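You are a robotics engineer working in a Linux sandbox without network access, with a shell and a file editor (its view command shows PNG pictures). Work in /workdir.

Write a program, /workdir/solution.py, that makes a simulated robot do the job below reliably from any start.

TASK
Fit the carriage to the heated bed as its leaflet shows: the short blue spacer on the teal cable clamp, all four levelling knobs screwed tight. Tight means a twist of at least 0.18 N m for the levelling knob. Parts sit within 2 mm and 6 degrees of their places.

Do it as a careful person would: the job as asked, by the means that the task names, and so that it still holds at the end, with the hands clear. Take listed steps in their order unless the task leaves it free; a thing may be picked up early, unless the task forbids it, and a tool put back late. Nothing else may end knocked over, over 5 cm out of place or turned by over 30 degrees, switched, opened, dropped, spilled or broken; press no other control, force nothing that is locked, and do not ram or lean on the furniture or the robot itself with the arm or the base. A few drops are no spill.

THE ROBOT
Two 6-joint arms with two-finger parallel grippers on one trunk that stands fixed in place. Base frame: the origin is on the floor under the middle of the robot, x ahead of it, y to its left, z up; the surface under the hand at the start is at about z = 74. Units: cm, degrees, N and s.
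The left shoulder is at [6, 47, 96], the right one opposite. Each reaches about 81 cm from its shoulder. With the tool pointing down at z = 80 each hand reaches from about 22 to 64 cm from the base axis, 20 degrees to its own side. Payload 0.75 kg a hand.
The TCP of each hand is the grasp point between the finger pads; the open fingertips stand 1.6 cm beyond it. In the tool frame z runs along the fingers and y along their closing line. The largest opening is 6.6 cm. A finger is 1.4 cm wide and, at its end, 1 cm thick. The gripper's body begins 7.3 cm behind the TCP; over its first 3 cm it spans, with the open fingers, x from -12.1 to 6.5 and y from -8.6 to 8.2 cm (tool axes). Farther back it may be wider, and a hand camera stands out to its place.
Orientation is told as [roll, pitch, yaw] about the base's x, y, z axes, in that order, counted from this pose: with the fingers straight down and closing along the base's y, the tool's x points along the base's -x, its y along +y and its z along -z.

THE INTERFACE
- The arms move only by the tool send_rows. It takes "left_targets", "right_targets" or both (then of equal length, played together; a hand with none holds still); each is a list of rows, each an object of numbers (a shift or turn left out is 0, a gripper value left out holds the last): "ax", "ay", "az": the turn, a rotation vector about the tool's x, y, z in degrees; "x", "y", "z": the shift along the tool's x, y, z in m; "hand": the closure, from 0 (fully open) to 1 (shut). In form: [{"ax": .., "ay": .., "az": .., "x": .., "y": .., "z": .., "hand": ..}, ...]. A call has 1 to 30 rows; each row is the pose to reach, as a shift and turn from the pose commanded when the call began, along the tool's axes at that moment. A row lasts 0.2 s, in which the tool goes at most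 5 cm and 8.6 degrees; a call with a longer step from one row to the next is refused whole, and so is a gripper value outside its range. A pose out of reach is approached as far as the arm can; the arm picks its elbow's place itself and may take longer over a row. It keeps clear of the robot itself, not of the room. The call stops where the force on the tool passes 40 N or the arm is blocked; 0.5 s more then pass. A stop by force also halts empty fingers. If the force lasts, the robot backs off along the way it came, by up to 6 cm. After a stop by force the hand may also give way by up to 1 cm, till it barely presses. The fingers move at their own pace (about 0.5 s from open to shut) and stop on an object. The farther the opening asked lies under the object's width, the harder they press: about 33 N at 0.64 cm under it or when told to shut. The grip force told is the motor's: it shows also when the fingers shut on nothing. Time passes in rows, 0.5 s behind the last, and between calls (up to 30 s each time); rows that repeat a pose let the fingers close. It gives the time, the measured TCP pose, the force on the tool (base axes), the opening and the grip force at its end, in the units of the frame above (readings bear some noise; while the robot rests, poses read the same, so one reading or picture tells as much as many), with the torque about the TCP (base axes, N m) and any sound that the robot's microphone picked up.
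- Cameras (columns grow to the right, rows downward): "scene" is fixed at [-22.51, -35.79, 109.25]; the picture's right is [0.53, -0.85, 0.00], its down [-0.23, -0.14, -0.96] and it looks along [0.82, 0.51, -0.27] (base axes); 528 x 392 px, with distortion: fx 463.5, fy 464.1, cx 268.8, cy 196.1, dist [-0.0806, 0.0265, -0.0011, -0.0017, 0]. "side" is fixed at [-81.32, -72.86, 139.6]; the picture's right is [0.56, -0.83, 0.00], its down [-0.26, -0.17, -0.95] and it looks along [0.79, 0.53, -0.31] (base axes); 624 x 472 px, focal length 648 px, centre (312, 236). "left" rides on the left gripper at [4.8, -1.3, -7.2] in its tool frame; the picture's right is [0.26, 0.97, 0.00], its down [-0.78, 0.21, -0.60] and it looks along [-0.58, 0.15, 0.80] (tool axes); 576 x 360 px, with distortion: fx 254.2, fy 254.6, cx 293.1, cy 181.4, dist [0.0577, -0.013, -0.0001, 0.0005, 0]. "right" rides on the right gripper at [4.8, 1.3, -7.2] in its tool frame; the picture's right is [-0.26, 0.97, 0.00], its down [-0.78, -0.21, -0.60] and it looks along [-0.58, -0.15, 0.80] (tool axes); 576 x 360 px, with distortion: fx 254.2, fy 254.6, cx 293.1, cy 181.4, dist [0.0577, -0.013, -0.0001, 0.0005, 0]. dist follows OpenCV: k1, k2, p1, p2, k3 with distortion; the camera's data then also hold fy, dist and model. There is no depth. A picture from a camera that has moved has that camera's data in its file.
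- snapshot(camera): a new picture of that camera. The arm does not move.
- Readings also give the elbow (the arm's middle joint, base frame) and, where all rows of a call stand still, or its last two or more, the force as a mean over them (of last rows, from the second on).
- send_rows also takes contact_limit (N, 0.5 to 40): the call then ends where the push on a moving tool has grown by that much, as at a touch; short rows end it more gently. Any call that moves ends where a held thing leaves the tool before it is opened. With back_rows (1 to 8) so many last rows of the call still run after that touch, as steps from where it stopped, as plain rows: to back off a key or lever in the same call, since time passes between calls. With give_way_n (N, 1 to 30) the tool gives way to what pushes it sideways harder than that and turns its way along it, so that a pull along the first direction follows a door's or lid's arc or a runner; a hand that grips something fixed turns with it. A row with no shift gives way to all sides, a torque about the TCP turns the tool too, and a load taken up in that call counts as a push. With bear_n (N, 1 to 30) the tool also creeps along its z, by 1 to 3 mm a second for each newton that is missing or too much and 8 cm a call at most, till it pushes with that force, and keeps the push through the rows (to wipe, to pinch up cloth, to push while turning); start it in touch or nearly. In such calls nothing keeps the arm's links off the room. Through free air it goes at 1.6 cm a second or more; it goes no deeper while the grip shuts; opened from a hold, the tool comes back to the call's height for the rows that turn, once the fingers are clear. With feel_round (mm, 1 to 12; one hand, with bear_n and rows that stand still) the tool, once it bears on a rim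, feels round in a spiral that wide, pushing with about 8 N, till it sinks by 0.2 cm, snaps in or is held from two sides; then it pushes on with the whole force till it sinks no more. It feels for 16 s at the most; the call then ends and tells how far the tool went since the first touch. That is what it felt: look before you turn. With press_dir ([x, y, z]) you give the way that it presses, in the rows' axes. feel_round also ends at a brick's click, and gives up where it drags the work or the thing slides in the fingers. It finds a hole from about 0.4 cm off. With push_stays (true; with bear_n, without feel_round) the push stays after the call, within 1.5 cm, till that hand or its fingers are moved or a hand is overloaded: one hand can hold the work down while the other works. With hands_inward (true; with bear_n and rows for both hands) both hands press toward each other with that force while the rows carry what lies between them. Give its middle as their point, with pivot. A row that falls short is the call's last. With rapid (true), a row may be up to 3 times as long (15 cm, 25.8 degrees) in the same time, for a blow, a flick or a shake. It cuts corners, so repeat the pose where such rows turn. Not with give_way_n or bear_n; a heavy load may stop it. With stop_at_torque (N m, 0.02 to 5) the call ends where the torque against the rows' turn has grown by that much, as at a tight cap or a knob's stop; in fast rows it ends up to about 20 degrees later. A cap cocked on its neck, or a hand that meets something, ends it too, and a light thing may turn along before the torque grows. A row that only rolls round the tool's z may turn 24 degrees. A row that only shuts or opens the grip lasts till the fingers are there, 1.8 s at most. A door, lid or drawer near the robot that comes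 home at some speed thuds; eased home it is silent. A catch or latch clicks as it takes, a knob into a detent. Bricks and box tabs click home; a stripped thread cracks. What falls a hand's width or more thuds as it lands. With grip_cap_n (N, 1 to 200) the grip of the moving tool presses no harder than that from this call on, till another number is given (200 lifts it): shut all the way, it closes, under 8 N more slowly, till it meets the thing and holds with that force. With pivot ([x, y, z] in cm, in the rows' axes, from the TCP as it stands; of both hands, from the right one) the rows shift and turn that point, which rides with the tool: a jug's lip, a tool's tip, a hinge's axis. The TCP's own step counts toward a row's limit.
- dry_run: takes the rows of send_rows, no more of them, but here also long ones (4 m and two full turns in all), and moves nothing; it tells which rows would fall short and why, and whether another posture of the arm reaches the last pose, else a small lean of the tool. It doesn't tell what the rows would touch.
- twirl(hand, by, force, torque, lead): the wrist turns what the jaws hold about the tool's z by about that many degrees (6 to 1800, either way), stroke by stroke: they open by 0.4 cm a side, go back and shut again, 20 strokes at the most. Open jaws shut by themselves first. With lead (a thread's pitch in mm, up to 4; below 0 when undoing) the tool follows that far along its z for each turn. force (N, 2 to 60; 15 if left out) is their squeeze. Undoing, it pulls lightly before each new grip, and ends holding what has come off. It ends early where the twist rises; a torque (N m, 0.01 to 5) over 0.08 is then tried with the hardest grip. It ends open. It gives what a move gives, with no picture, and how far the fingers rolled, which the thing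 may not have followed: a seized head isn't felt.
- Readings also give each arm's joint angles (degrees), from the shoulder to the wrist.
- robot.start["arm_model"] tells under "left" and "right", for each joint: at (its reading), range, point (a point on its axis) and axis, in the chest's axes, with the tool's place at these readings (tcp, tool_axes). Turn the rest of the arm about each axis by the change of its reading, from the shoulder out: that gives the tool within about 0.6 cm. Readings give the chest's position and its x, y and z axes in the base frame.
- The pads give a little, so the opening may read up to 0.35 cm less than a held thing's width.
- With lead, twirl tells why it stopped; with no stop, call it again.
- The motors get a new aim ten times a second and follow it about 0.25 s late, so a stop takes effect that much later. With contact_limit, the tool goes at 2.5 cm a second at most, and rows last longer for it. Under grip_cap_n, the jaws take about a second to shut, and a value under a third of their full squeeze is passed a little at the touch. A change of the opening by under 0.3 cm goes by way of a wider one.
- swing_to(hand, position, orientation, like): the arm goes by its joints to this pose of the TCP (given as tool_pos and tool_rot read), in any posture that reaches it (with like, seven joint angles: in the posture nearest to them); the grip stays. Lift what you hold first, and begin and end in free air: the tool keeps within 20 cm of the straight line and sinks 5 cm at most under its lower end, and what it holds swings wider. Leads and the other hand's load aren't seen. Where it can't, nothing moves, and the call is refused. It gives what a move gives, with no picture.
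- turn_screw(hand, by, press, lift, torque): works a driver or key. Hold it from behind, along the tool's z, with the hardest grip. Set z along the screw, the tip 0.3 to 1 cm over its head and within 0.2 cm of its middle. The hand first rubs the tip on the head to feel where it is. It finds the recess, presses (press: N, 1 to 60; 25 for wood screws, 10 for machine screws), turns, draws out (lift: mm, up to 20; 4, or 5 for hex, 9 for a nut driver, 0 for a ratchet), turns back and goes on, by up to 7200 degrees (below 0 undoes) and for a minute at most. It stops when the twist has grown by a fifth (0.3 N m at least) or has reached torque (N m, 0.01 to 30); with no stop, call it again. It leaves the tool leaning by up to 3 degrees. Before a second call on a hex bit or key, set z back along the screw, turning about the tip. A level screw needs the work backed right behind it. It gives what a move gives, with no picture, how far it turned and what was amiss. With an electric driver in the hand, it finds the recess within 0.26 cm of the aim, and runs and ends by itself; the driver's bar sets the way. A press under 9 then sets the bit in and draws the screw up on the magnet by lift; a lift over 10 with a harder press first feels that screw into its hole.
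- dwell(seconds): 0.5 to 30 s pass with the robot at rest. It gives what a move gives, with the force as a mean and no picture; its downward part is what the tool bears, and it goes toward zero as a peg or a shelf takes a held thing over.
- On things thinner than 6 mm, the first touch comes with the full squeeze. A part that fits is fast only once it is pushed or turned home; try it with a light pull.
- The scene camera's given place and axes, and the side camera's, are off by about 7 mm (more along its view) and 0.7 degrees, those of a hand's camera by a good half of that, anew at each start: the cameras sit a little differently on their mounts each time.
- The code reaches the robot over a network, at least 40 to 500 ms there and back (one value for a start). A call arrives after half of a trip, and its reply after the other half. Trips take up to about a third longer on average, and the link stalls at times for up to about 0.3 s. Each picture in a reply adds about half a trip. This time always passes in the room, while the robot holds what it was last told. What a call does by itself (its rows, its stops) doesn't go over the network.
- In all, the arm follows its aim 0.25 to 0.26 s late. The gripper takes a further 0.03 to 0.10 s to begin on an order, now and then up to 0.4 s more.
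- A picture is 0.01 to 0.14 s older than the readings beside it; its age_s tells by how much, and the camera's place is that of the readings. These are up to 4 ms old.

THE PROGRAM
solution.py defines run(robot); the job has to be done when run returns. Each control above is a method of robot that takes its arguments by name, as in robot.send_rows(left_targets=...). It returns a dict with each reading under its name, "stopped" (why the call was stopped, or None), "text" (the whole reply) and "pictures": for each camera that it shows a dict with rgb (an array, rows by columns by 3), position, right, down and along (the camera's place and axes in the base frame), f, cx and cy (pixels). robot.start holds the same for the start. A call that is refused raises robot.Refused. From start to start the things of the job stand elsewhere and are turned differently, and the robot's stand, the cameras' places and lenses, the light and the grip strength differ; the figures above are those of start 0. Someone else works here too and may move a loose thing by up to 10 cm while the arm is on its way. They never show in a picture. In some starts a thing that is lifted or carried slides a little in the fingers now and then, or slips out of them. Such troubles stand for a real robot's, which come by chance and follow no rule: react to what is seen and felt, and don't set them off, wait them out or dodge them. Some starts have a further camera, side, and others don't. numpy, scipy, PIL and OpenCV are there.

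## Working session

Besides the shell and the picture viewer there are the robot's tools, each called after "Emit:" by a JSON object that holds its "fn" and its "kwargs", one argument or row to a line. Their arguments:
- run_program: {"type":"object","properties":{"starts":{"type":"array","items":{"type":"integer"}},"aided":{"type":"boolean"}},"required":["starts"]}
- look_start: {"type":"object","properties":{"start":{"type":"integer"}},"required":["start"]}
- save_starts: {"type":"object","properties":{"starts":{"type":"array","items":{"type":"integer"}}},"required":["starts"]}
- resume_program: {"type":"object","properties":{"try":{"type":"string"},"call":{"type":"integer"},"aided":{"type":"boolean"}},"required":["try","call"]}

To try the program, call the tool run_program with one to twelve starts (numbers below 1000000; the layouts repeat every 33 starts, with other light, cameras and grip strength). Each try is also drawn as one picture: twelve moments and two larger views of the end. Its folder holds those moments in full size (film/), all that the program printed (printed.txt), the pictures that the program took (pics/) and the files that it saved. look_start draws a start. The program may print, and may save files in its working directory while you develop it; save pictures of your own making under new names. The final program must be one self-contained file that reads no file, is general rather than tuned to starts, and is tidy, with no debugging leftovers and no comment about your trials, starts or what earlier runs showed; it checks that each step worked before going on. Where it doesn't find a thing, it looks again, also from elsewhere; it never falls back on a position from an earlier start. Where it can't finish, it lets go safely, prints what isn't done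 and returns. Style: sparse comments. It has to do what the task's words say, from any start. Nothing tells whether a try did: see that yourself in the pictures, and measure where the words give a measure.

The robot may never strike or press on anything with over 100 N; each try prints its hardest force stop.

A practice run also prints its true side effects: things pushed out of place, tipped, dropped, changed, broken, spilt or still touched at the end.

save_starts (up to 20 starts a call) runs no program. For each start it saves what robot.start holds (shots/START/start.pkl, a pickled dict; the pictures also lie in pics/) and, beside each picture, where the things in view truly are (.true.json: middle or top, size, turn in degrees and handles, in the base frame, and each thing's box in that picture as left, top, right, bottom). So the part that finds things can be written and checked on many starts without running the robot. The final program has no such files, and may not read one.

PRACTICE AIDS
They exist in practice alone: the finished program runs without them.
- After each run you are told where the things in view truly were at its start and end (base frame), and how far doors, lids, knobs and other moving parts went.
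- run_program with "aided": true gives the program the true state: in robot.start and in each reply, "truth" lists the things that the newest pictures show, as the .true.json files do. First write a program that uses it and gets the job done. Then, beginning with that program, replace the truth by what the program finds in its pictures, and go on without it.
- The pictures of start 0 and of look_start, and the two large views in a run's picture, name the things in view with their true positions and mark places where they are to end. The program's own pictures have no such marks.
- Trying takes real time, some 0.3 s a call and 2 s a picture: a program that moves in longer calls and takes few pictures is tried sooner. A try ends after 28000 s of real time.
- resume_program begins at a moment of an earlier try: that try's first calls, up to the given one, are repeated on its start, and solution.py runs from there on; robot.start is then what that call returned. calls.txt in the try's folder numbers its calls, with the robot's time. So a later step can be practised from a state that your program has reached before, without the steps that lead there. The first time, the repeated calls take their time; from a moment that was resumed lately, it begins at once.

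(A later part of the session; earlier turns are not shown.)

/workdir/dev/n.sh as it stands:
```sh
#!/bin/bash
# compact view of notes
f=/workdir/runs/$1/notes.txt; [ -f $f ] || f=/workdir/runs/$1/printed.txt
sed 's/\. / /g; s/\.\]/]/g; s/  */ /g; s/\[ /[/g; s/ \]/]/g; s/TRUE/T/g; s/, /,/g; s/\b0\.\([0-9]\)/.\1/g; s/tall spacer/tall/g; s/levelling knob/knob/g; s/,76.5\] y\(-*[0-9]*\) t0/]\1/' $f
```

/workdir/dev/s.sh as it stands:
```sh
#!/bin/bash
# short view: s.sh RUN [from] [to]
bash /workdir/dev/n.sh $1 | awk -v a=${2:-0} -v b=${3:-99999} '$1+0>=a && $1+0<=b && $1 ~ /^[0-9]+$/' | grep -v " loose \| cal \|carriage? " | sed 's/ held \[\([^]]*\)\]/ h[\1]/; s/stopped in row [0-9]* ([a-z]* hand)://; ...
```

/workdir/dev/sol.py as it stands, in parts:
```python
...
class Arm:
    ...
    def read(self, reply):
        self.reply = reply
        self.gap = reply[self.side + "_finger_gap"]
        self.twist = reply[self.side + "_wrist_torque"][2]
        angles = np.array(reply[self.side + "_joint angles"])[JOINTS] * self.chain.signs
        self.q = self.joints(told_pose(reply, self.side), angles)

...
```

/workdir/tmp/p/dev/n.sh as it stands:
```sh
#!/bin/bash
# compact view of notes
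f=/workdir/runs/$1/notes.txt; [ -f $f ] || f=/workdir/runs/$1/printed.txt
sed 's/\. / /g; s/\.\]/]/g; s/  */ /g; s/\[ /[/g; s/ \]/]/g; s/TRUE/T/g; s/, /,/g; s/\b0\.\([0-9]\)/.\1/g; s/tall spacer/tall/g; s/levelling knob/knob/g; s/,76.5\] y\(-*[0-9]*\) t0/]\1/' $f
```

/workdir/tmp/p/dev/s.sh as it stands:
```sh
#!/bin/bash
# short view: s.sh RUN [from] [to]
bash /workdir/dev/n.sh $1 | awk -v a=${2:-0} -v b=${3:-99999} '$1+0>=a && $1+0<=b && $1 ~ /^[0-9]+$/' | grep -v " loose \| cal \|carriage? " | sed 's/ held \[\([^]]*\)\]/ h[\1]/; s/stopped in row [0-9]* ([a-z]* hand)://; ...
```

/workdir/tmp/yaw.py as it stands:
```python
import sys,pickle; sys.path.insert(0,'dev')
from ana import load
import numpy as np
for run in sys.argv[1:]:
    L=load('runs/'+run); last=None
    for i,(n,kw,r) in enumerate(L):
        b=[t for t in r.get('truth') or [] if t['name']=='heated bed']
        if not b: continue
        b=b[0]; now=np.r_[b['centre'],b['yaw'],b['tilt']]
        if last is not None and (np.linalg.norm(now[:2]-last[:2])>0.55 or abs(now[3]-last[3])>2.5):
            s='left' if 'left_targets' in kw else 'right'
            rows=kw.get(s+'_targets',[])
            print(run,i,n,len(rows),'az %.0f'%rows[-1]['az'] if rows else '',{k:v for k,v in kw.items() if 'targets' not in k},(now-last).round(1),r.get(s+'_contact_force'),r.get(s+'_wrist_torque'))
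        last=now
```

Emit:
{"fn": "run_program", "kwargs": {
  "starts": [4,5,8,20,21,27,6,9,11,12,14,31],
  "aided": true
}}

```text
start 4: the program ran to its end; ended at 1214 s after 570 calls; force stops 1, the hardest at 40 N; side effects: none; picture: runs/022_start4/film.png
truly, at the start (base frame, cm): tall spacer middle [59.4, 10.8, 75.7], turned -153.0 degrees; tall spacer middle [60.3, 36.4, 75.7], turned -41.0 degrees; tall spacer middle [31.0, 13.9, 74.8], turned -90.0 degrees; short spacer middle [38.4, 38.9, 75.4], turned -71.0 degrees; bed carriage middle [44.0, -18.2, 76.9], turned -17.0 degrees; levelling knob middle [32.5, 35.3, 75.3], turned 114.0 degrees; levelling knob middle [32.2, 26.9, 75.2], turned 100.0 degrees; levelling knob middle [53.9, 28.4, 75.5], turned -108.0 degrees; levelling knob middle [44.3, 22.1, 75.5], turned -71.0 degrees; heated bed middle [46.9, 5.5, 76.5], turned -90.0 degrees; heated bed kit board middle [49.0, 5.5, 74.9], turned -90.0 degrees
truly, at the end (base frame, cm): tall spacer middle [40.1, -1.8, 76.2], turned 118.0 degrees; tall spacer middle [52.1, -2.4, 76.2], turned -64.0 degrees; tall spacer middle [40.8, 12.6, 76.2], turned 173.0 degrees; short spacer middle [52.7, 12.0, 76.5], turned -167.0 degrees; bed carriage middle [46.4, 5.2, 78.2], turned -93.0 degrees; levelling knob middle [52.1, -2.4, 78.2], turned -139.0 degrees; levelling knob middle [52.8, 12.0, 78.2], turned 158.0 degrees; levelling knob middle [40.1, -1.8, 78.2], turned 27.0 degrees; levelling knob middle [40.8, 12.6, 78.2], turned 82.0 degrees; heated bed middle [46.8, 5.1, 76.5], turned -93.0 degrees; heated bed kit board middle [49.1, 5.5, 74.9], turned -90.0 degrees
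The carriage is fitted and all four knobs are tight.

start 5: the program ran to its end; ended at 1158 s after 557 calls; force stops 0; side effects: none; picture: runs/022_start5/film.png
truly, at the start (base frame, cm): tall spacer middle [50.7, 37.9, 75.7], turned -139.0 degrees; tall spacer middle [35.8, 24.0, 75.7], turned 172.0 degrees; tall spacer middle [53.7, -8.6, 75.7], turned -168.0 degrees; short spacer middle [46.0, 35.3, 75.4], turned -28.0 degrees; bed carriage middle [33.9, -18.9, 76.5], turned -76.0 degrees; levelling knob middle [28.8, 21.5, 75.5], turned 18.0 degrees; levelling knob middle [55.5, 10.4, 75.5], turned 72.0 degrees; levelling knob middle [38.1, 37.7, 75.5], turned 41.0 degrees; levelling knob middle [64.9, 32.6, 74.8], turned -81.0 degrees; heated bed middle [41.9, 5.5, 76.5], turned -90.0 degrees; heated bed kit board middle [44.0, 5.5, 74.9], turned -90.0 degrees
truly, at the end (base frame, cm): tall spacer middle [35.6, -1.3, 76.2], turned 9.0 degrees; tall spacer middle [36.2, 13.0, 76.2], turned 9.0 degrees; tall spacer middle [47.6, -1.9, 76.2], turned 160.0 degrees; short spacer middle [48.1, 12.5, 76.5], turned 119.0 degrees; bed carriage middle [41.8, 5.5, 78.2], turned -92.0 degrees; levelling knob middle [48.2, 12.5, 78.2], turned 108.0 degrees; levelling knob middle [35.6, -1.4, 78.2], turned -15.0 degrees; levelling knob middle [36.2, 13.0, 78.2], turned -170.0 degrees; levelling knob middle [47.5, -1.9, 78.2], turned -154.0 degrees; heated bed middle [42.3, 5.5, 76.5], turned -92.0 degrees; heated bed kit board middle [44.1, 5.5, 74.9], turned -90.0 degrees
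The carriage is fitted and all four knobs are tight.

start 8: the program ran to its end; ended at 1199 s after 496 calls; force stops 0; side effects: none; picture: runs/022_start8/film.png
truly, at the start (base frame, cm): tall spacer middle [53.5, 14.8, 75.7], turned 131.0 degrees; tall spacer middle [26.1, 19.5, 74.9], turned 45.0 degrees; tall spacer middle [56.8, 31.2, 75.7], turned 39.0 degrees; short spacer middle [46.1, 20.9, 75.4], turned 13.0 degrees; bed carriage middle [38.6, -26.1, 76.7], turned -158.0 degrees; levelling knob middle [34.8, 20.2, 75.5], turned -151.0 degrees; levelling knob middle [50.3, 30.9, 75.5], turned -73.0 degrees; levelling knob middle [70.1, 23.7, 74.8], turned -10.0 degrees; levelling knob middle [41.9, 13.4, 75.5], turned -178.0 degrees; heated bed middle [41.9, 0.5, 76.5], turned -90.0 degrees; heated bed kit board middle [44.0, 0.5, 74.9], turned -90.0 degrees
truly, at the end (base frame, cm): tall spacer middle [35.0, -6.1, 76.2], turned 140.0 degrees; tall spacer middle [35.7, 8.3, 76.2], turned 139.0 degrees; tall spacer middle [47.0, -6.5, 76.2], turned 58.0 degrees; short spacer middle [47.6, 7.8, 76.5], turned -65.0 degrees; bed carriage middle [41.4, 0.9, 78.2], turned 87.0 degrees; levelling knob middle [47.7, 7.8, 78.2], turned 19.0 degrees; levelling knob middle [35.1, -6.0, 78.2], turned 26.0 degrees; levelling knob middle [47.0, -6.6, 78.2], turned 107.0 degrees; levelling knob middle [35.7, 8.4, 78.2], turned -43.0 degrees; heated bed middle [41.8, 0.9, 76.5], turned -93.0 degrees; heated bed kit board middle [44.1, 0.5, 74.9], turned -90.0 degrees
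The carriage is fitted and all four knobs are tight.

start 20: the program ran to its end; ended at 1270 s after 565 calls; force stops 0; side effects: none; picture: runs/022_start20/film.png
truly, at the start (base frame, cm): tall spacer middle [62.0, 14.8, 74.9], turned -59.0 degrees; tall spacer middle [50.5, 19.9, 75.7], turned -54.0 degrees; tall spacer middle [45.5, 26.2, 75.7], turned 30.0 degrees; short spacer middle [51.5, 28.3, 75.4], turned -18.0 degrees; bed carriage middle [38.2, -22.3, 76.9], turned -132.0 degrees; levelling knob middle [56.0, 1.9, 75.5], turned 172.0 degrees; levelling knob middle [30.4, 29.4, 75.5], turned 109.0 degrees; levelling knob middle [60.8, 8.6, 75.2], turned 107.0 degrees; levelling knob middle [60.6, 24.9, 75.3], turned -74.0 degrees; heated bed middle [41.9, 0.5, 76.5], turned -90.0 degrees; heated bed kit board middle [44.0, 0.5, 74.9], turned -90.0 degrees
truly, at the end (base frame, cm): tall spacer middle [48.2, -6.4, 76.2], turned -108.0 degrees; tall spacer middle [36.2, 7.9, 76.2], turned 150.0 degrees; tall spacer middle [36.2, -6.5, 76.2], turned -110.0 degrees; short spacer middle [48.1, 8.0, 76.5], turned -105.0 degrees; bed carriage middle [42.1, 0.7, 78.2], turned 90.0 degrees; levelling knob middle [36.1, -6.4, 78.2], turned -139.0 degrees; levelling knob middle [36.1, 8.0, 78.2], turned -108.0 degrees; levelling knob middle [48.1, -6.4, 78.2], turned -107.0 degrees; levelling knob middle [48.1, 8.0, 78.2], turned -30.0 degrees; heated bed middle [42.5, 0.8, 76.5], turned -90.0 degrees; heated bed kit board middle [44.1, 0.5, 74.9], turned -90.0 degrees
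The carriage is fitted and all four knobs are tight.

start 21: the program ran to its end; ended at 1255 s after 514 calls; force stops 0; side effects: none; picture: runs/022_start21/film.png
truly, at the start (base frame, cm): tall spacer middle [56.7, -5.2, 75.7], turned -166.0 degrees; tall spacer middle [53.2, 18.4, 75.7], turned 38.0 degrees; tall spacer middle [25.8, 8.7, 74.8], turned -83.0 degrees; short spacer middle [33.5, 13.5, 75.4], turned -71.0 degrees; bed carriage middle [50.1, -20.0, 76.9], turned 161.0 degrees; levelling knob middle [47.7, 13.8, 75.5], turned -55.0 degrees; levelling knob middle [54.6, 29.8, 75.5], turned 136.0 degrees; levelling knob middle [44.9, 23.4, 75.5], turned 59.0 degrees; levelling knob middle [30.6, 22.9, 75.5], turned 90.0 degrees; heated bed middle [41.9, 0.5, 76.5], turned -90.0 degrees; heated bed kit board middle [44.0, 0.5, 74.9], turned -90.0 degrees; heated bed leaflet middle [76.8, 10.3, 87.3], turned -88.0 degrees
truly, at the end (base frame, cm): tall spacer middle [46.5, -6.3, 76.2], turned 127.0 degrees; tall spacer middle [34.5, -6.3, 76.2], turned 48.0 degrees; tall spacer middle [34.5, 8.1, 76.2], turned 164.0 degrees; short spacer middle [46.5, 8.1, 76.5], turned -131.0 degrees; bed carriage middle [40.5, 0.8, 78.2], turned 90.0 degrees; levelling knob middle [34.5, 8.1, 78.2], turned 84.0 degrees; levelling knob middle [46.5, -6.3, 78.2], turned -130.0 degrees; levelling knob middle [34.5, -6.3, 78.2], turned 147.0 degrees; levelling knob middle [46.5, 8.1, 78.2], turned -157.0 degrees; heated bed middle [40.9, 0.9, 76.5], turned -90.0 degrees; heated bed kit board middle [44.0, 0.5, 74.9], turned -90.0 degrees
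The carriage is fitted and all four knobs are tight.

start 27: the program ran to its end; ended at 1134 s after 537 calls; force stops 0; side effects: none; picture: runs/022_start27/film.png
truly, at the start (base frame, cm): tall spacer middle [62.0, 24.8, 74.9], turned -51.0 degrees; tall spacer middle [61.9, 10.7, 74.9], turned 38.0 degrees; tall spacer middle [55.8, 27.1, 75.7], turned 126.0 degrees; short spacer middle [26.5, 22.4, 74.8], turned -86.0 degrees; bed carriage middle [45.4, -24.5, 76.9], turned 94.0 degrees; levelling knob middle [35.9, 25.9, 75.5], turned -90.0 degrees; levelling knob middle [47.7, 29.5, 75.5], turned -35.0 degrees; levelling knob middle [57.5, -5.1, 75.5], turned 121.0 degrees; levelling knob middle [27.2, 32.6, 75.2], turned 87.0 degrees; heated bed middle [41.9, 0.5, 76.5], turned -90.0 degrees; heated bed kit board middle [44.0, 0.5, 74.9], turned -90.0 degrees; heated bed leaflet middle [77.6, 3.2, 87.3], turned -91.0 degrees
truly, at the end (base frame, cm): tall spacer middle [35.7, -6.5, 76.2], turned -119.0 degrees; tall spacer middle [47.7, -7.0, 76.2], turned -4.0 degrees; tall spacer middle [36.4, 7.9, 76.2], turned -35.0 degrees; short spacer middle [48.3, 7.4, 76.5], turned -62.0 degrees; bed carriage middle [42.0, 0.4, 78.2], turned -92.0 degrees; levelling knob middle [36.3, 7.8, 78.2], turned 64.0 degrees; levelling knob middle [48.3, 7.3, 78.2], turned 73.0 degrees; levelling knob middle [47.7, -7.1, 78.2], turned 140.0 degrees; levelling knob middle [35.7, -6.5, 78.2], turned 70.0 degrees; heated bed middle [42.4, 0.4, 76.5], turned -92.0 degrees; heated bed kit board middle [44.1, 0.5, 74.9], turned -90.0 degrees
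The carriage is fitted and all four knobs are tight.

start 6: the program ran to its end; ended at 1222 s after 516 calls; force stops 0; side effects: none; picture: runs/022_start6/film.png
truly, at the start (base frame, cm): tall spacer middle [41.1, 23.7, 75.7], turned 60.0 degrees; tall spacer middle [36.6, 27.4, 75.7], turned 8.0 degrees; tall spacer middle [29.2, 7.6, 75.7], turned -162.0 degrees; short spacer middle [39.2, 35.7, 75.4], turned 83.0 degrees; bed carriage middle [50.8, -22.7, 76.6], turned 6.0 degrees; levelling knob middle [56.4, 5.2, 75.5], turned 70.0 degrees; levelling knob middle [58.6, 18.2, 75.5], turned -150.0 degrees; levelling knob middle [43.0, 30.7, 75.5], turned -23.0 degrees; levelling knob middle [60.8, 26.6, 75.2], turned -5.0 degrees; heated bed middle [41.9, 5.5, 76.5], turned -90.0 degrees; heated bed kit board middle [44.0, 5.5, 74.9], turned -90.0 degrees; heated bed leaflet middle [75.8, -3.3, 87.3], turned -87.0 degrees
truly, at the end (base frame, cm): tall spacer middle [36.3, -1.6, 76.2], turned -123.0 degrees; tall spacer middle [48.3, -1.5, 76.2], turned -118.0 degrees; tall spacer middle [36.2, 12.7, 76.2], turned -44.0 degrees; bed carriage middle [42.3, 5.7, 78.2], turned -90.0 degrees; levelling knob middle [48.3, -1.5, 78.5], turned 155.0 degrees; levelling knob middle [36.3, -1.6, 78.2], turned -93.0 degrees; levelling knob middle [48.2, 12.9, 78.2], turned 99.0 degrees; levelling knob middle [36.2, 12.8, 78.2], turned -99.0 degrees; heated bed middle [42.7, 5.6, 76.5], turned -90.0 degrees; heated bed kit board middle [44.0, 5.5, 74.9], turned -90.0 degrees
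The carriage is fitted and all four knobs are tight.

start 9: the program ran to its end; ended at 1072 s after 503 calls; force stops 0; side effects: none; picture: runs/022_start9/film.png
truly, at the start (base frame, cm): tall spacer middle [34.7, 11.7, 75.7], turned 169.0 degrees; tall spacer middle [54.4, 5.5, 75.7], turned 27.0 degrees; tall spacer middle [52.2, 18.6, 75.7], turned -179.0 degrees; short spacer middle [26.5, 33.6, 74.6], turned -177.0 degrees; bed carriage middle [40.6, -24.7, 76.8], turned 21.0 degrees; levelling knob middle [55.2, 31.4, 75.5], turned 31.0 degrees; levelling knob middle [46.8, 25.8, 75.5], turned -92.0 degrees; levelling knob middle [36.6, 33.3, 75.5], turned 127.0 degrees; levelling knob middle [67.2, 26.9, 74.8], turned -172.0 degrees; heated bed middle [41.9, 0.5, 76.5], turned -90.0 degrees; heated bed kit board middle [44.0, 0.5, 74.9], turned -90.0 degrees
truly, at the end (base frame, cm): tall spacer middle [35.7, 7.7, 76.2], turned -18.0 degrees; tall spacer middle [47.0, -7.1, 76.2], turned -16.0 degrees; tall spacer middle [35.1, -6.7, 76.2], turned 64.0 degrees; bed carriage middle [41.4, 0.3, 78.2], turned -93.0 degrees; levelling knob middle [35.1, -6.6, 78.2], turned 127.0 degrees; levelling knob middle [35.7, 7.7, 78.2], turned 44.0 degrees; levelling knob middle [47.7, 7.3, 78.2], turned -47.0 degrees; levelling knob middle [47.1, -7.1, 78.3], turned 73.0 degrees; heated bed middle [41.8, 0.3, 76.5], turned -92.0 degrees; heated bed kit board middle [44.1, 0.5, 74.9], turned -90.0 degrees
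The carriage is fitted and all four knobs are tight.

start 11: the program ran to its end; ended at 1141 s after 526 calls; force stops 0; side effects: none; picture: runs/022_start11/film.png
truly, at the start (base frame, cm): tall spacer middle [62.5, -9.9, 75.7], turned -24.0 degrees; tall spacer middle [39.7, 32.2, 75.7], turned -64.0 degrees; tall spacer middle [31.3, -2.8, 74.9], turned -107.0 degrees; short spacer middle [46.2, 19.2, 75.4], turned -84.0 degrees; bed carriage middle [57.5, -25.9, 76.7], turned 18.0 degrees; levelling knob middle [41.8, 27.0, 75.5], turned -81.0 degrees; levelling knob middle [53.3, 14.9, 75.5], turned 164.0 degrees; levelling knob middle [54.0, 30.0, 75.5], turned 77.0 degrees; levelling knob middle [60.9, 24.0, 75.5], turned 94.0 degrees; heated bed middle [46.9, 0.5, 76.5], turned -90.0 degrees; heated bed kit board middle [49.0, 0.5, 74.9], turned -90.0 degrees
truly, at the end (base frame, cm): tall spacer middle [52.6, -6.3, 76.2], turned -52.0 degrees; tall spacer middle [40.7, -6.6, 76.2], turned -178.0 degrees; tall spacer middle [40.5, 7.8, 76.2], turned -27.0 degrees; short spacer middle [52.4, 8.0, 76.5], turned -174.0 degrees; bed carriage middle [46.5, 0.8, 78.2], turned 91.0 degrees; levelling knob middle [40.5, 7.9, 78.2], turned 78.0 degrees; levelling knob middle [40.7, -6.5, 78.2], turned -65.0 degrees; levelling knob middle [52.7, -6.3, 78.2], turned 103.0 degrees; levelling knob middle [52.5, 8.1, 78.2], turned -28.0 degrees; heated bed middle [47.0, 0.8, 76.5], turned -89.0 degrees
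The carriage is fitted and all four knobs are tight.

start 12: the program ran to its end; ended at 1132 s after 551 calls; force stops 0; side effects: none; picture: runs/022_start12/film.png
truly, at the start (base frame, cm): tall spacer middle [61.8, 8.4, 74.9], turned -14.0 degrees; tall spacer middle [48.6, 32.6, 75.7], turned 146.0 degrees; tall spacer middle [39.4, 19.0, 75.7], turned 159.0 degrees; short spacer middle [54.4, 33.5, 75.4], turned -38.0 degrees; bed carriage middle [39.6, -23.1, 76.9], turned 29.0 degrees; levelling knob middle [27.2, 8.4, 75.2], turned -90.0 degrees; levelling knob middle [28.5, -1.9, 75.5], turned 29.0 degrees; levelling knob middle [32.3, 30.4, 75.5], turned -26.0 degrees; levelling knob middle [56.1, 25.0, 75.5], turned 109.0 degrees; heated bed middle [41.9, 0.5, 76.5], turned -90.0 degrees; heated bed kit board middle [44.0, 0.5, 74.9], turned -90.0 degrees
truly, at the end (base frame, cm): tall spacer middle [47.9, -6.9, 76.2], turned -64.0 degrees; tall spacer middle [35.9, -6.8, 76.2], turned -2.0 degrees; tall spacer middle [36.0, 7.6, 76.2], turned -12.0 degrees; short spacer middle [48.0, 7.6, 76.5], turned -130.0 degrees; bed carriage middle [42.0, 0.4, 78.2], turned -91.0 degrees; levelling knob middle [36.0, 7.6, 78.2], turned -164.0 degrees; levelling knob middle [35.9, -6.8, 78.2], turned -153.0 degrees; levelling knob middle [48.0, 7.5, 78.3], turned -64.0 degrees; levelling knob middle [47.9, -6.9, 78.2], turned 136.0 degrees; heated bed middle [42.4, 0.4, 76.5], turned -91.0 degrees; heated bed kit board middle [44.0, 0.5, 74.9], turned -90.0 degrees
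The carriage is fitted and all four knobs are tight.

start 14: the program ran to its end; ended at 1010 s after 487 calls; force stops 0; side effects: none; picture: runs/022_start14/film.png
truly, at the start (base frame, cm): tall spacer middle [47.7, 35.5, 75.7], turned -57.0 degrees; tall spacer middle [36.6, 17.0, 75.7], turned -56.0 degrees; tall spacer middle [53.6, 37.0, 75.7], turned 172.0 degrees; short spacer middle [52.1, 17.4, 75.4], turned 12.0 degrees; bed carriage middle [46.8, -15.1, 76.9], turned 89.0 degrees; levelling knob middle [58.6, 24.0, 75.5], turned 12.0 degrees; levelling knob middle [38.1, 33.0, 75.5], turned 113.0 degrees; levelling knob middle [63.8, 34.9, 75.5], turned 91.0 degrees; levelling knob middle [32.3, 26.3, 75.3], turned -54.0 degrees; heated bed middle [46.9, 5.5, 76.5], turned -90.0 degrees; heated bed kit board middle [49.0, 5.5, 74.9], turned -90.0 degrees
truly, at the end (base frame, cm): tall spacer middle [40.4, -1.4, 76.2], turned 171.0 degrees; tall spacer middle [40.9, 13.0, 76.2], turned 123.0 degrees; tall spacer middle [52.4, -1.8, 76.2], turned 105.0 degrees; short spacer middle [52.9, 12.5, 76.5], turned 88.0 degrees; bed carriage middle [46.7, 5.6, 78.2], turned 88.0 degrees; levelling knob middle [40.4, -1.4, 78.2], turned 135.0 degrees; levelling knob middle [52.9, 12.5, 78.2], turned -148.0 degrees; levelling knob middle [52.4, -1.9, 78.2], turned 71.0 degrees; levelling knob middle [40.9, 13.0, 78.2], turned -18.0 degrees; heated bed middle [47.1, 5.5, 76.5], turned -92.0 degrees; heated bed kit board middle [49.0, 5.5, 74.9], turned -90.0 degrees
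The carriage is fitted and all four knobs are tight.

start 31: the program ran to its end; ended at 1357 s after 590 calls; force stops 1, the hardest at 40 N; side effects: none; picture: runs/022_start31/film.png
truly, at the start (base frame, cm): tall spacer middle [34.8, 3.1, 75.7], turned -167.0 degrees; tall spacer middle [31.8, 18.2, 74.8], turned -90.0 degrees; tall spacer middle [31.5, 24.3, 74.9], turned -76.0 degrees; short spacer middle [64.4, 31.2, 75.4], turned -70.0 degrees; bed carriage middle [53.0, -23.5, 76.5], turned -9.0 degrees; levelling knob middle [33.2, 29.3, 75.5], turned 117.0 degrees; levelling knob middle [38.4, 37.0, 75.5], turned -40.0 degrees; levelling knob middle [46.6, -9.7, 75.5], turned 165.0 degrees; levelling knob middle [55.8, 36.7, 75.5], turned 167.0 degrees; heated bed middle [46.9, 5.5, 76.5], turned -90.0 degrees; heated bed kit board middle [49.0, 5.5, 74.9], turned -90.0 degrees
truly, at the end (base frame, cm): tall spacer middle [41.5, 13.6, 76.2], turned -74.0 degrees; tall spacer middle [41.1, -0.8, 76.2], turned 18.0 degrees; tall spacer middle [53.1, -1.2, 76.2], turned -119.0 degrees; short spacer middle [53.6, 13.2, 76.5], turned -23.0 degrees; bed carriage middle [47.4, 6.2, 78.2], turned 88.0 degrees; levelling knob middle [41.6, 13.6, 78.2], turned -95.0 degrees; levelling knob middle [53.6, 13.2, 78.2], turned 62.0 degrees; levelling knob middle [41.1, -0.8, 78.2], turned 7.0 degrees; levelling knob middle [53.1, -1.2, 78.2], turned -162.0 degrees; heated bed middle [47.7, 6.2, 76.5], turned -92.0 degrees; heated bed kit board middle [49.1, 5.5, 74.9], turned -90.0 degrees
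The carriage is fitted and all four knobs are tight.
```

```bash
cd /workdir && cat > dev/sum.py <<'EOF'
import sys,glob,re
for pat in sys.argv[1:]:
  for d in sorted(glob.glob('/workdir/runs/%s*'%pat),key=lambda d:int(d.split('start')[-1]) if d.split('start')[-1].isdigit() else 0):
    try: L=open(d+'/notes.txt').read().split('\n')
    except FileNotFoundError: continue
    out=[]; turned=None; firms=[]; stops=0; seeks=0
    for l in L:
        w=l.split()
        if len(w)<3: continue
        if w[2]=='stroke': turned=float(w[3])
        if w[2]=='firm': firms.append(float(w[3]))
        if w[2]=='STOPPED' and 'torque' in l: stops+=1
        if w[2]=='STOPPED' and 'first touch' in l: seeks+=1
        if w[2]=='STOPPED' and 'torque' not in l and 'first touch' not in l: out.append('\n     %s STOP %s'%(w[0],l[l.rfind("['"):][:90]))
        if w[2]=='confirm' and 'knob' in l and turned:
            m=re.search(r'knob \[([^\]]*)\]',l); z=re.search(r'TRUE \[([^\]]*)\]',l)
            out.append('K(%d s%d f%d %.2f z%s %s)'%(turned,stops,len(firms),max(firms or [0]),m.group(1).split()[2],z.group(1).split()[2] if z else '')); turned=None; firms=[]; stops=0
        if w[2] in('TROUBLE','FAILED'): out.append('\n     %s %s\n    '%(w[0],' '.join(w[3:])[:110]))
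        if w[2]=='cpu': out.append('t%s seeks%d'%(w[1],seeks))
    print(d.split('/')[-1],re.sub(r'\n +\n','\n',' '.join(out)))
EOF
python3 dev/sum.py 022; W=200 bash dev/s.sh 022_start6 440 520 | grep -v wider | head -60
```

```text
022_start4 K(2177 s1 f6 0.43 z0.06 78.2) K(2113 s1 f5 0.51 z0.21 78.2) K(2191 s1 f6 0.47 z0.08 78.2) 
     455 STOP ['stops so far: 1, the hardest at 40 N', 'stopped in row 7 (right hand): the force on the  
     455 the right arm was stopped: stopped in row 7 (right hand): the force on the tool passed its limit at 40 N (the 
     525 the knob left the fingers
     K(2175 s0 f0 0.00 z0.01 78.2) K(1672 s1 f7 0.45 z0. 78.2) t1214 seeks1
022_start5 K(2121 s1 f3 0.59 z0.16 78.2) K(2191 s1 f6 0.51 z0.01 78.2) K(2018 s4 f38 0.43 z0.26 78.2) 
     508 the knob left the fingers
     K(1846 s0 f0 0.00 z-0.05 78.3) K(1993 s1 f8 0.45 z0.11 78.2) t1158 seeks2
022_start6 
     52 the tall spacer is no longer there
     K(2171 s2 f9 0.45 z0.17 78.2) K(2190 s1 f4 0.44 z0.12 78.2) K(2180 s2 f7 0.47 z0.05 78.2) 
     476 the knob left the fingers
     K(877 s0 f0 0.00 z0. 78.5) K(1730 s1 f1 0.75 z0.12 78.5) t1222 seeks1
022_start8 K(2186 s1 f6 0.46 z0.04 78.2) K(2066 s2 f13 0.50 z0.1 78.2) K(2188 s1 f5 0.45 z0.05 78.2) 
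     396 the levelling knob is no longer there
     K(2180 s2 f7 0.44 z0.08 78.2) t1199 seeks0
022_start9 K(2188 s1 f5 0.47 z-0.01 78.2) K(2117 s1 f4 0.50 z0.04 78.2) K(2179 s1 f7 0.43 z0.13 78.2) 
     429 the knob left the fingers
     K(875 s0 f0 0.00 z0.1 78.5) K(2789 s2 f12 0.51 z0.09 78.3) t1072 seeks0
022_start11 K(2184 s1 f6 0.46 z-0.04 78.2) K(2189 s1 f6 0.47 z0.09 78.2) K(2187 s1 f6 0.46 z0.09 78.2) K(2191 s2 f5 0.43 z0.06 78.2) t1141 seeks0
022_start12 K(2194 s1 f4 0.46 z-0.01 78.2) K(2174 s1 f8 0.45 z-0.01 78.2) K(1527 s3 f21 0.52 z0.3 78.3) 
     404 the levelling knob is no longer there
     414 the levelling knob is no longer there
     481 the knob left the fingers
     K(1203 s0 f0 0.00 z0.17 78.4) 
     505 the knob left the fingers
     K(2479 s0 f0 0.00 z0.05 78.3) K(1860 s1 f7 0.45 z0.12 78.2) t1132 seeks1
022_start14 K(2178 s1 f8 0.45 z-0. 78.2) K(2182 s1 f6 0.45 z0.13 78.2) K(2178 s1 f6 0.49 z-0.02 78.2) K(2192 s1 f5 0.45 z0.03 78.2) t1010 seeks2
022_start20 K(2181 s1 f6 0.46 z-0.06 78.2) 
     313 the knob left the fingers
     K(2186 s1 f4 0.39 z0. 78.2) K(1665 s1 f3 0.47 z0.03 78.2) K(2183 s1 f6 0.45 z0.12 78.2) K(2192 s1 f5 0.45 z0.2 78.2) t1270 seeks0
022_start21 K(2185 s1 f5 0.44 z-0.1 78.2) 
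     295 the knob left the fingers
     K(1874 s0 f0 0.00 z0.09 78.3) K(1966 s1 f6 0.45 z0.02 78.2) K(2172 s1 f9 0.47 z0.15 78.2) K(2178 s1 f7 0.53 z0.08 78.2) t1255 seeks1
022_start27 K(2174 s1 f6 0.45 z0.08 78.2) K(2188 s2 f5 0.49 z0.14 78.2) K(2173 s1 f8 0.45 z0.06 78.2) 
     496 the knob left the fingers
     K(2134 s1 f10 0.41 z-0.01 78.2) K(1722 s1 f5 0.52 z0.04 78.2) t1134 seeks1
022_start31 K(2184 s1 f5 0.45 z0.02 78.2) K(2186 s1 f4 0.43 z0.21 78.2) 
     384 the knob left the fingers
     K(1915 s0 f0 0.00 z0. 78.3) K(1902 s1 f7 0.47 z0.07 78.2) 
     476 STOP ['stops so far: 1, the hardest at 40 N', 'stopped in row 6 (right hand): the force on the  
     476 the right arm was stopped: stopped in row 6 (right hand): the force on the tool passed its limit at 40 N (the 
     534 the knob left the fingers
     K(1523 s0 f0 0.00 z0. 78.4) K(2276 s1 f8 0.43 z0.02 78.2) t1357 seeks1
 447 1051 inspect knob <[34.58 1.69 77.79] z[-0 -.01 1] y10> [.91 .91 .91 .91 .91] T [34.5,1.3,78.2]
 447 1051 plan knob 6.51 right <[0 0 1.22] z[0 0 -1] y165>
 450 1060 hover knob [-.11 -.03 .02] 103 .99 lean -.00 right
 451 1066 at [.06 .1 -.27] F[-1.0,-.5,5.7] T[-.14,.14,.0] gap5.55 
 452 1070 at [-.03 -.02 -.25] F[-1.6,-3.1,5.4] T[-.11,.19,-.01] gap5.55 
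 453 1075 at [-0 -.05 -.25] F[1.2,2.8,6.8] T[-.1,.14,-.02] gap5.53 
 456 1079 picked <[0 0 1.47] z[-0 0 -1] y165> <[-.03 -.19 1.4] z[-0 0 -1] y180> 78 .93 F[-.2,-1.7,-4.9] T[.25,-.11,.05] gap3.80 
 456 1079 destination 5.58 <[6 -7.2 3.6] z[0 0 1] y110> 1
 462 1095 offset [.01 .04 .51] .04 h[-.03 -.18 1.4] .30 63 .75 bed 79 .87 F [1.9 2.7 2.8] T [44.9,-5.7,79.4] y78 t3 T [39.4,1.4]-90
 464 1099 offset [.04 -.04 -.25] .06 h[-.02 -.17 1.36] -.43 69 .81 bed 83 .82 F [3.8 3 12.5] T [44.9,-5.8,78.7] T [39.4,1.4]-90
 466 1102 offset [-.05 -.07 -.34] .09 h[-.04 -.19 1.36] .42 79 .93 bed 133 .95 F [-5.5 -5.1 12] T [44.9,-5.8,78.6] T [39.4,1.4]-90
 470 1115 stroke 551.72 .01 [.1 -.11 1.5] F[6.6,6.3,10.2] T[-.11,.43,.01] gap3.76 T [44.9,-5.8,78.5] T [39.3,1.4]-90
 474 1126 stroke 877.43 -.01 [.12 .06 1.65] F[-3.3,-3.7,2.9] T[-.11,.58,-.01] gap3.72 T [44.9,-5.8,78.5] T [39.3,1.5]-90
 476 1132 TROUBLE the knob left the fingers
 480 1137 confirm True knob [0 0 0] .00 0 .00 T [41.7,-9.8,78.5] T [37.9,-1.5]-103
 483 1153 confirm True knob [.08 -.01 .11] .70 101 .97 T [41.7,-9.8,78.5] T [37.9,-1.5]-103
 485 1156 CHECKPOINT knob
 492 1172 STOPPED F[-2.2,-1.4,-1.6] T[-.06,.02,-.04] gap3.71 [' the torque grew by the amount asked']
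 492 1172 stroke 1730.51 -.04 [.28 -.12 1.53] F[-2.2,-1.4,-1.6] T[-.06,.02,-.04] gap3.71 [' the torque grew by the amount asked'] T [41.8,-9.8,78.5] T [37.9,-1.5]-103
 493 1172 reset [-0 -.01 .02 -.01 -0 -.2] F[.1,-.8,6.1] T[.16,-.12,.01] gap3.71 
 495 1175 firm .75 -69.40 -72.57 F[-9.1,-9.6,10.1] T[1.13,-.28,.75] gap3.71 T [41.8,-9.7,78.5] T [37.9,-1.5]-103
 499 1180 confirm True knob [.07 -.06 .12] .42 103 .99 T [42.0,-9.6,78.5] T [38.1,-1.4]-102
 499 1180 slide [4.48 6.92 -.01] left <[-0 -.2 4.23] z[0 -.17 -.98] y90>
 506 1202 sliding [.79 1.16 -0 0 0 .04] F[6.1,-14.8,-1.9] T[.07,.23,-.31] gap4.37 T [41.7,4.3]-91
 507 1205 sliding [-.18 -.14 -0 0 0 .01] F[.8,-8.7,-3.2] T[-.45,.09,.07] gap4.37 T [42.7,5.6]-90
 511 1209 slid [.23 .12 .01] T [42.7,5.6]-90
 516 1222 END
 516 1222 cpu 69.02
```

```bash
cd /workdir && python3 tmp/rows.py 022_start6 466 479 | cut -c1-200; python3 tmp/yaw.py 022_start{4,5,6,9,12,20,21,27,31} | grep -v "az -\?[0-9][0-9]\? {}" | cut -c1-200;  python3 tmp/rows.py 022_start9 422 430 | cut -c1-200; python3 tmp/rows.py 022_start20 306 314 | cut -c1-200
```

```text
022_start4 525 send_rows 16 az -326 {} [-0.3 -3.8  0.  -9.   0. ] [1.7, 2.0, -1.6] [0.07, 0.02, -0.04]
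022_start5 508 send_rows 16 az -326 {} [-2.2 -0.2  0.  -7.   0. ] [5.3, 6.3, -4.1] [0.0, -0.09, 0.06]
022_start6 476 send_rows 16 az -326 {} [ -1.4  -3.    0.  -13.    0. ] [-0.2, -0.2, -2.0] [0.13, -0.22, 0.02]
022_start9 429 send_rows 16 az -326 {} [ -3.   -1.4   0.  -13.    0. ] [1.9, 2.0, -4.2] [0.14, -0.12, -0.05]
022_start12 481 send_rows 16 az -326 {} [-1.5 -0.6  0.  -6.   0. ] [15.6, 13.4, -1.6] [-0.16, 0.21, -0.03]
022_start12 505 send_rows 16 az -326 {} [ 0.5 -5.6  0.  23.   0. ] [11.7, 12.2, -2.4] [-0.14, 0.21, -0.04]
022_start20 313 send_rows 17 az -333 {} [3.8 2.3 0.  0.  0. ] [6.9, -8.4, -3.2] [0.16, 0.02, 0.0]
022_start21 295 send_rows 16 az -326 {} [2.3 2.9 0.  6.  0. ] [2.0, -3.3, -3.3] [-0.12, -0.2, -0.06]
022_start27 480 send_rows 28 az 326 {'stop_at_torque': 0.13} [0.4 0.5 0.  2.  0. ] [-4.0, -4.7, 2.3] [0.12, -0.22, -0.04]
022_start27 496 send_rows 16 az -326 {} [ -3.   -0.9   0.  -11.    0. ] [8.8, 10.3, -2.5] [-0.07, 0.01, 0.0]
022_start31 384 send_rows 16 az -326 {} [-4.4 -3.   0.  -3.   0. ] [-0.3, -0.8, -3.9] [0.13, -0.11, -0.01]
022_start31 534 send_rows 16 az -326 {} [ -2.6  -1.5   0.  -16.    0. ] [4.5, 5.5, -2.7] [0.03, 0.07, -0.01]Traceback (most recent call last):
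  File "/workdir/tmp/rows.py", line 11, in <module>
    tw=np.array([rw[k] for k in('x','y','z','ax','ay','az')])/np.repeat([0.01,1/DEG],3)
                 ~~^^^
KeyError: 'x'
Traceback (most recent call last):
  File "/workdir/tmp/rows.py", line 11, in <module>
    tw=np.array([rw[k] for k in('x','y','z','ax','ay','az')])/np.repeat([0.01,1/DEG],3)
                 ~~^^^
KeyError: 'x'
Traceback (most recent call last):
  File "/workdir/tmp/rows.py", line 11, in <module>
    tw=np.array([rw[k] for k in('x','y','z','ax','ay','az')])/np.repeat([0.01,1/DEG],3)
                 ~~^^^
KeyError: 'x'
```

```bash
cd /workdir && sed -i 's/rw\[k\] for k in/rw.get(k,0) for k in/' tmp/rows.py && python3 tmp/rows.py 022_start6 466 479 | cut -c1-200;  python3 tmp/rows.py 022_start9 422 430 | cut -c1-200; python3 tmp/rows.py 022_start20 306 314 | cut -c1-200
```

```text
467 1105.0 r 5 [ 46.9  57.1  48.   -1.6  76.8 162.2] lead [-0.1 -2.  -0.5  0.1 -0.   0.1] [45.23, -5.97, 79.58] [8.6, 10.1, -1.1] 4.89 []
468 1109.7 r 16 [  47.    57.    48.8   -1.8   76.3 -163.7] lead [ 0.1 -1.9 -1.3 -0.1  0.4  0.2] [45.02, -6.06, 79.27] [-1.0, -1.7, -0.5] 3.78 []
469 1111.0 r 2 [  47.    57.    48.8   -1.9   76.3 -163.7] lead [ 0.1  0.4 -1.7  0.1  0.7  0. ] [45.02, -6.06, 79.26] [-10.1, -11.6, 4.8] 3.78 []
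470 1114.7 r 14 [ 46.9  57.3  48.3  -1.8  76.8 162.8] lead [-0.  -0.  -1.1  0.1  0.2 -0.2] [45.05, -6.14, 79.14] [6.6, 6.3, 10.2] 3.76 []
471 1116.5 r 5 [ 47.   57.2  49.2  -1.9  76.1 163. ] lead [ 0.  -2.2 -1.5 -0.2  0.4  0.3] [44.94, -6.25, 78.8] [11.6, 11.9, -3.6] 4.88 []
472 1120.8 r 16 [  46.9   57.1   48.3   -1.8   76.5 -163.2] lead [-0.  -2.  -0.9 -0.   0.1 -0. ] [45.11, -6.01, 79.38] [6.2, 6.2, 0.5] 3.75 []
473 1122.0 r 2 [  46.9   57.1   48.3   -1.8   76.6 -163.2] lead [ 0.1  0.4 -1.6  0.1  0.7  0. ] [45.12, -6.01, 79.38] [-2.5, -1.9, 4.0] 3.75 []
474 1125.6 r 14 [ 47.   57.6  47.6  -1.9  77.3 162.5] lead [ 0.2 -0.2 -0.7 -0.  -0.2 -0.5] [45.07, -5.97, 79.29] [-3.3, -3.7, 2.9] 3.72 []
475 1127.4 r 5 [ 47.   57.5  48.5  -1.9  76.5 162.4] lead [ 0.1 -2.5 -0.9 -0.1 -0.   0. ] [44.94, -6.11, 78.84] [13.1, 13.9, -2.5] 4.97 []
476 1131.8 r 16 [  47.2   57.2   48.6   -1.8   76.2 -163.5] lead [ 0.3 -2.2 -0.8 -0.   0.2  0.2] [44.91, -5.84, 79.15] [-0.2, -0.2, -2.0] 0.0 []
477 1133.0 r 2 [  47.2   57.2   48.5   -1.8   76.4 -163.5] lead [ 0.1 -0.7 -1.7  0.   0.6  0.1] [44.87, -5.88, 79.18] [-8.3, -8.8, -0.6] 0.0 []
478 1135.3 r 2 [  47.2   57.2   48.4   -1.8   76.5 -163.5] lead [ 0.1 -0.6 -1.8  0.   0.5  0. ] [44.88, -5.9, 79.24] [-8.0, -9.0, -0.2] 1.59 []
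479 1137.1 r 5 [  47.2   55.    46.9   -1.9   80.9 -163.5] lead [ 0.1 -2.2 -2.2  0.   1.   0.1] [44.77, -6.09, 82.18] [1.3, 0.0, -4.1] 1.59 []
422 890.6 r 2 [  43.5   58.6   45.     1.4   77.1 -163.2] lead [-0.1 -0.2 -0.4  0.1  0.1 -0.1] [47.51, -7.02, 79.55] [-7.0, -7.4, 4.7] 3.69 []
423 894.1 r 14 [ 43.5  58.9  44.6   1.3  77.5 162.3] lead [-0.1 -0.3 -0.2  0.  -0.1 -0.7] [47.51, -7.06, 79.49] [-9.1, -8.4, 3.3] 3.69 []
424 895.7 r 5 [ 43.4  58.8  44.9   1.3  77.2 162.3] lead [-0.1 -2.6 -0.2  0.  -0.  -0. ] [47.51, -7.1, 79.35] [14.4, 13.4, -2.1] 4.86 []
425 900.6 r 16 [  43.5   58.7   44.8    1.2   77.5 -163.5] lead [ 0.  -2.6 -0.1 -0.1 -0.3  0.2] [47.46, -7.08, 79.5] [2.4, 2.7, 0.3] 3.74 []
426 901.6 r 2 [  43.4   58.8   44.8    1.3   77.5 -163.5] lead [-0.1 -0.2 -0.4  0.1  0.2  0. ] [47.47, -7.1, 79.48] [-9.9, -9.4, 4.0] 3.74 []
427 905.0 r 14 [ 43.4  59.   44.4   1.2  77.8 161.9] lead [-0.1 -0.4 -0.1 -0.  -0.1 -1.1] [47.5, -7.18, 79.37] [10.3, 9.0, 10.7] 3.73 []
428 906.6 r 5 [ 43.4  59.   44.5   1.3  77.3 162.2] lead [-0.  -2.8  0.1  0.  -0.2  0.2] [47.56, -7.03, 79.33] [13.7, 13.0, -2.6] 4.92 []
429 910.9 r 16 [  43.6   58.9   45.     1.2   76.9 -163.8] lead [ 0.1 -2.7 -0.3 -0.2  0.1  0.2] [47.44, -7.04, 79.2] [1.9, 2.0, -4.2] 0.0 []
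430 911.9 r 2 [  43.6   58.9   45.4    1.1   76.7 -163.8] lead [ 0.  -1.2 -0.9  0.   0.5  0. ] [47.37, -7.09, 79.06] [8.1, 7.7, 0.1] 0.0 []
306 swing [ 0.  -0.   0.  -0.  -0.  -0.2] [47.43, 7.62, 78.93] []
307 691.9 l 2 [  44.3   57.1   49.2   -2.3   73.9 -149.6] lead [-0.  -0.  -0.2  0.  -0.1 -0.1] [47.43, 7.62, 78.93] [-12.2, 12.4, 5.4] 3.7 []
308 692.7 l 1 [  44.3   57.1   49.2   -2.3   73.9 -153.5] lead [ 0.  -0.1 -0.1 -0.1 -0.2 -1.1] [47.44, 7.62, 78.93] [-7.4, 7.1, 6.8] 3.7 []
309 693.5 l 1 [  44.3   57.2   48.9   -2.3   74.2 -158.2] lead [ 0.  -0.1  0.  -0.  -0.3 -1.4] [47.45, 7.62, 78.93] [-14.6, 13.1, 5.9] 3.7 []
310 694.3 l 1 [  44.3   57.4   48.7   -2.2   74.4 -163.2] lead [ 0.1 -0.2  0.3 -0.1 -0.5 -1.5] [47.46, 7.63, 78.92] [-12.8, 11.9, 7.8] 3.7 []
311 695.1 l 1 [  44.2   57.3   48.8   -2.1   74.2 -168.1] lead [ 0.1 -0.2  0.2 -0.2 -0.4 -1.6] [47.48, 7.62, 78.9] [7.9, -7.6, 13.0] 3.7 []
312 696.8 l 5 [  44.2   56.8   49.7   -2.2   73.2 -168.1] lead [ 0.1 -3.   0.4  0.  -0.5  0.1] [47.53, 7.63, 78.9] [13.4, -13.5, -2.7] 4.87 []
313 701.2 l 17 [ 44.4  56.4  50.6  -2.   72.6 164.5] lead [-0.1 -2.4 -0.6 -0.1  0.3  0.1] [47.31, 7.54, 78.94] [6.9, -8.4, -3.2] 0.02 []
314 702.2 l 2 [ 44.3  56.4  50.6  -2.   72.7 164.5] lead [ 0.  -1.4 -0.3  0.  -0.2 -0.1] [47.27, 7.59, 78.94] [-8.9, 9.0, -1.0] 0.02 []
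```

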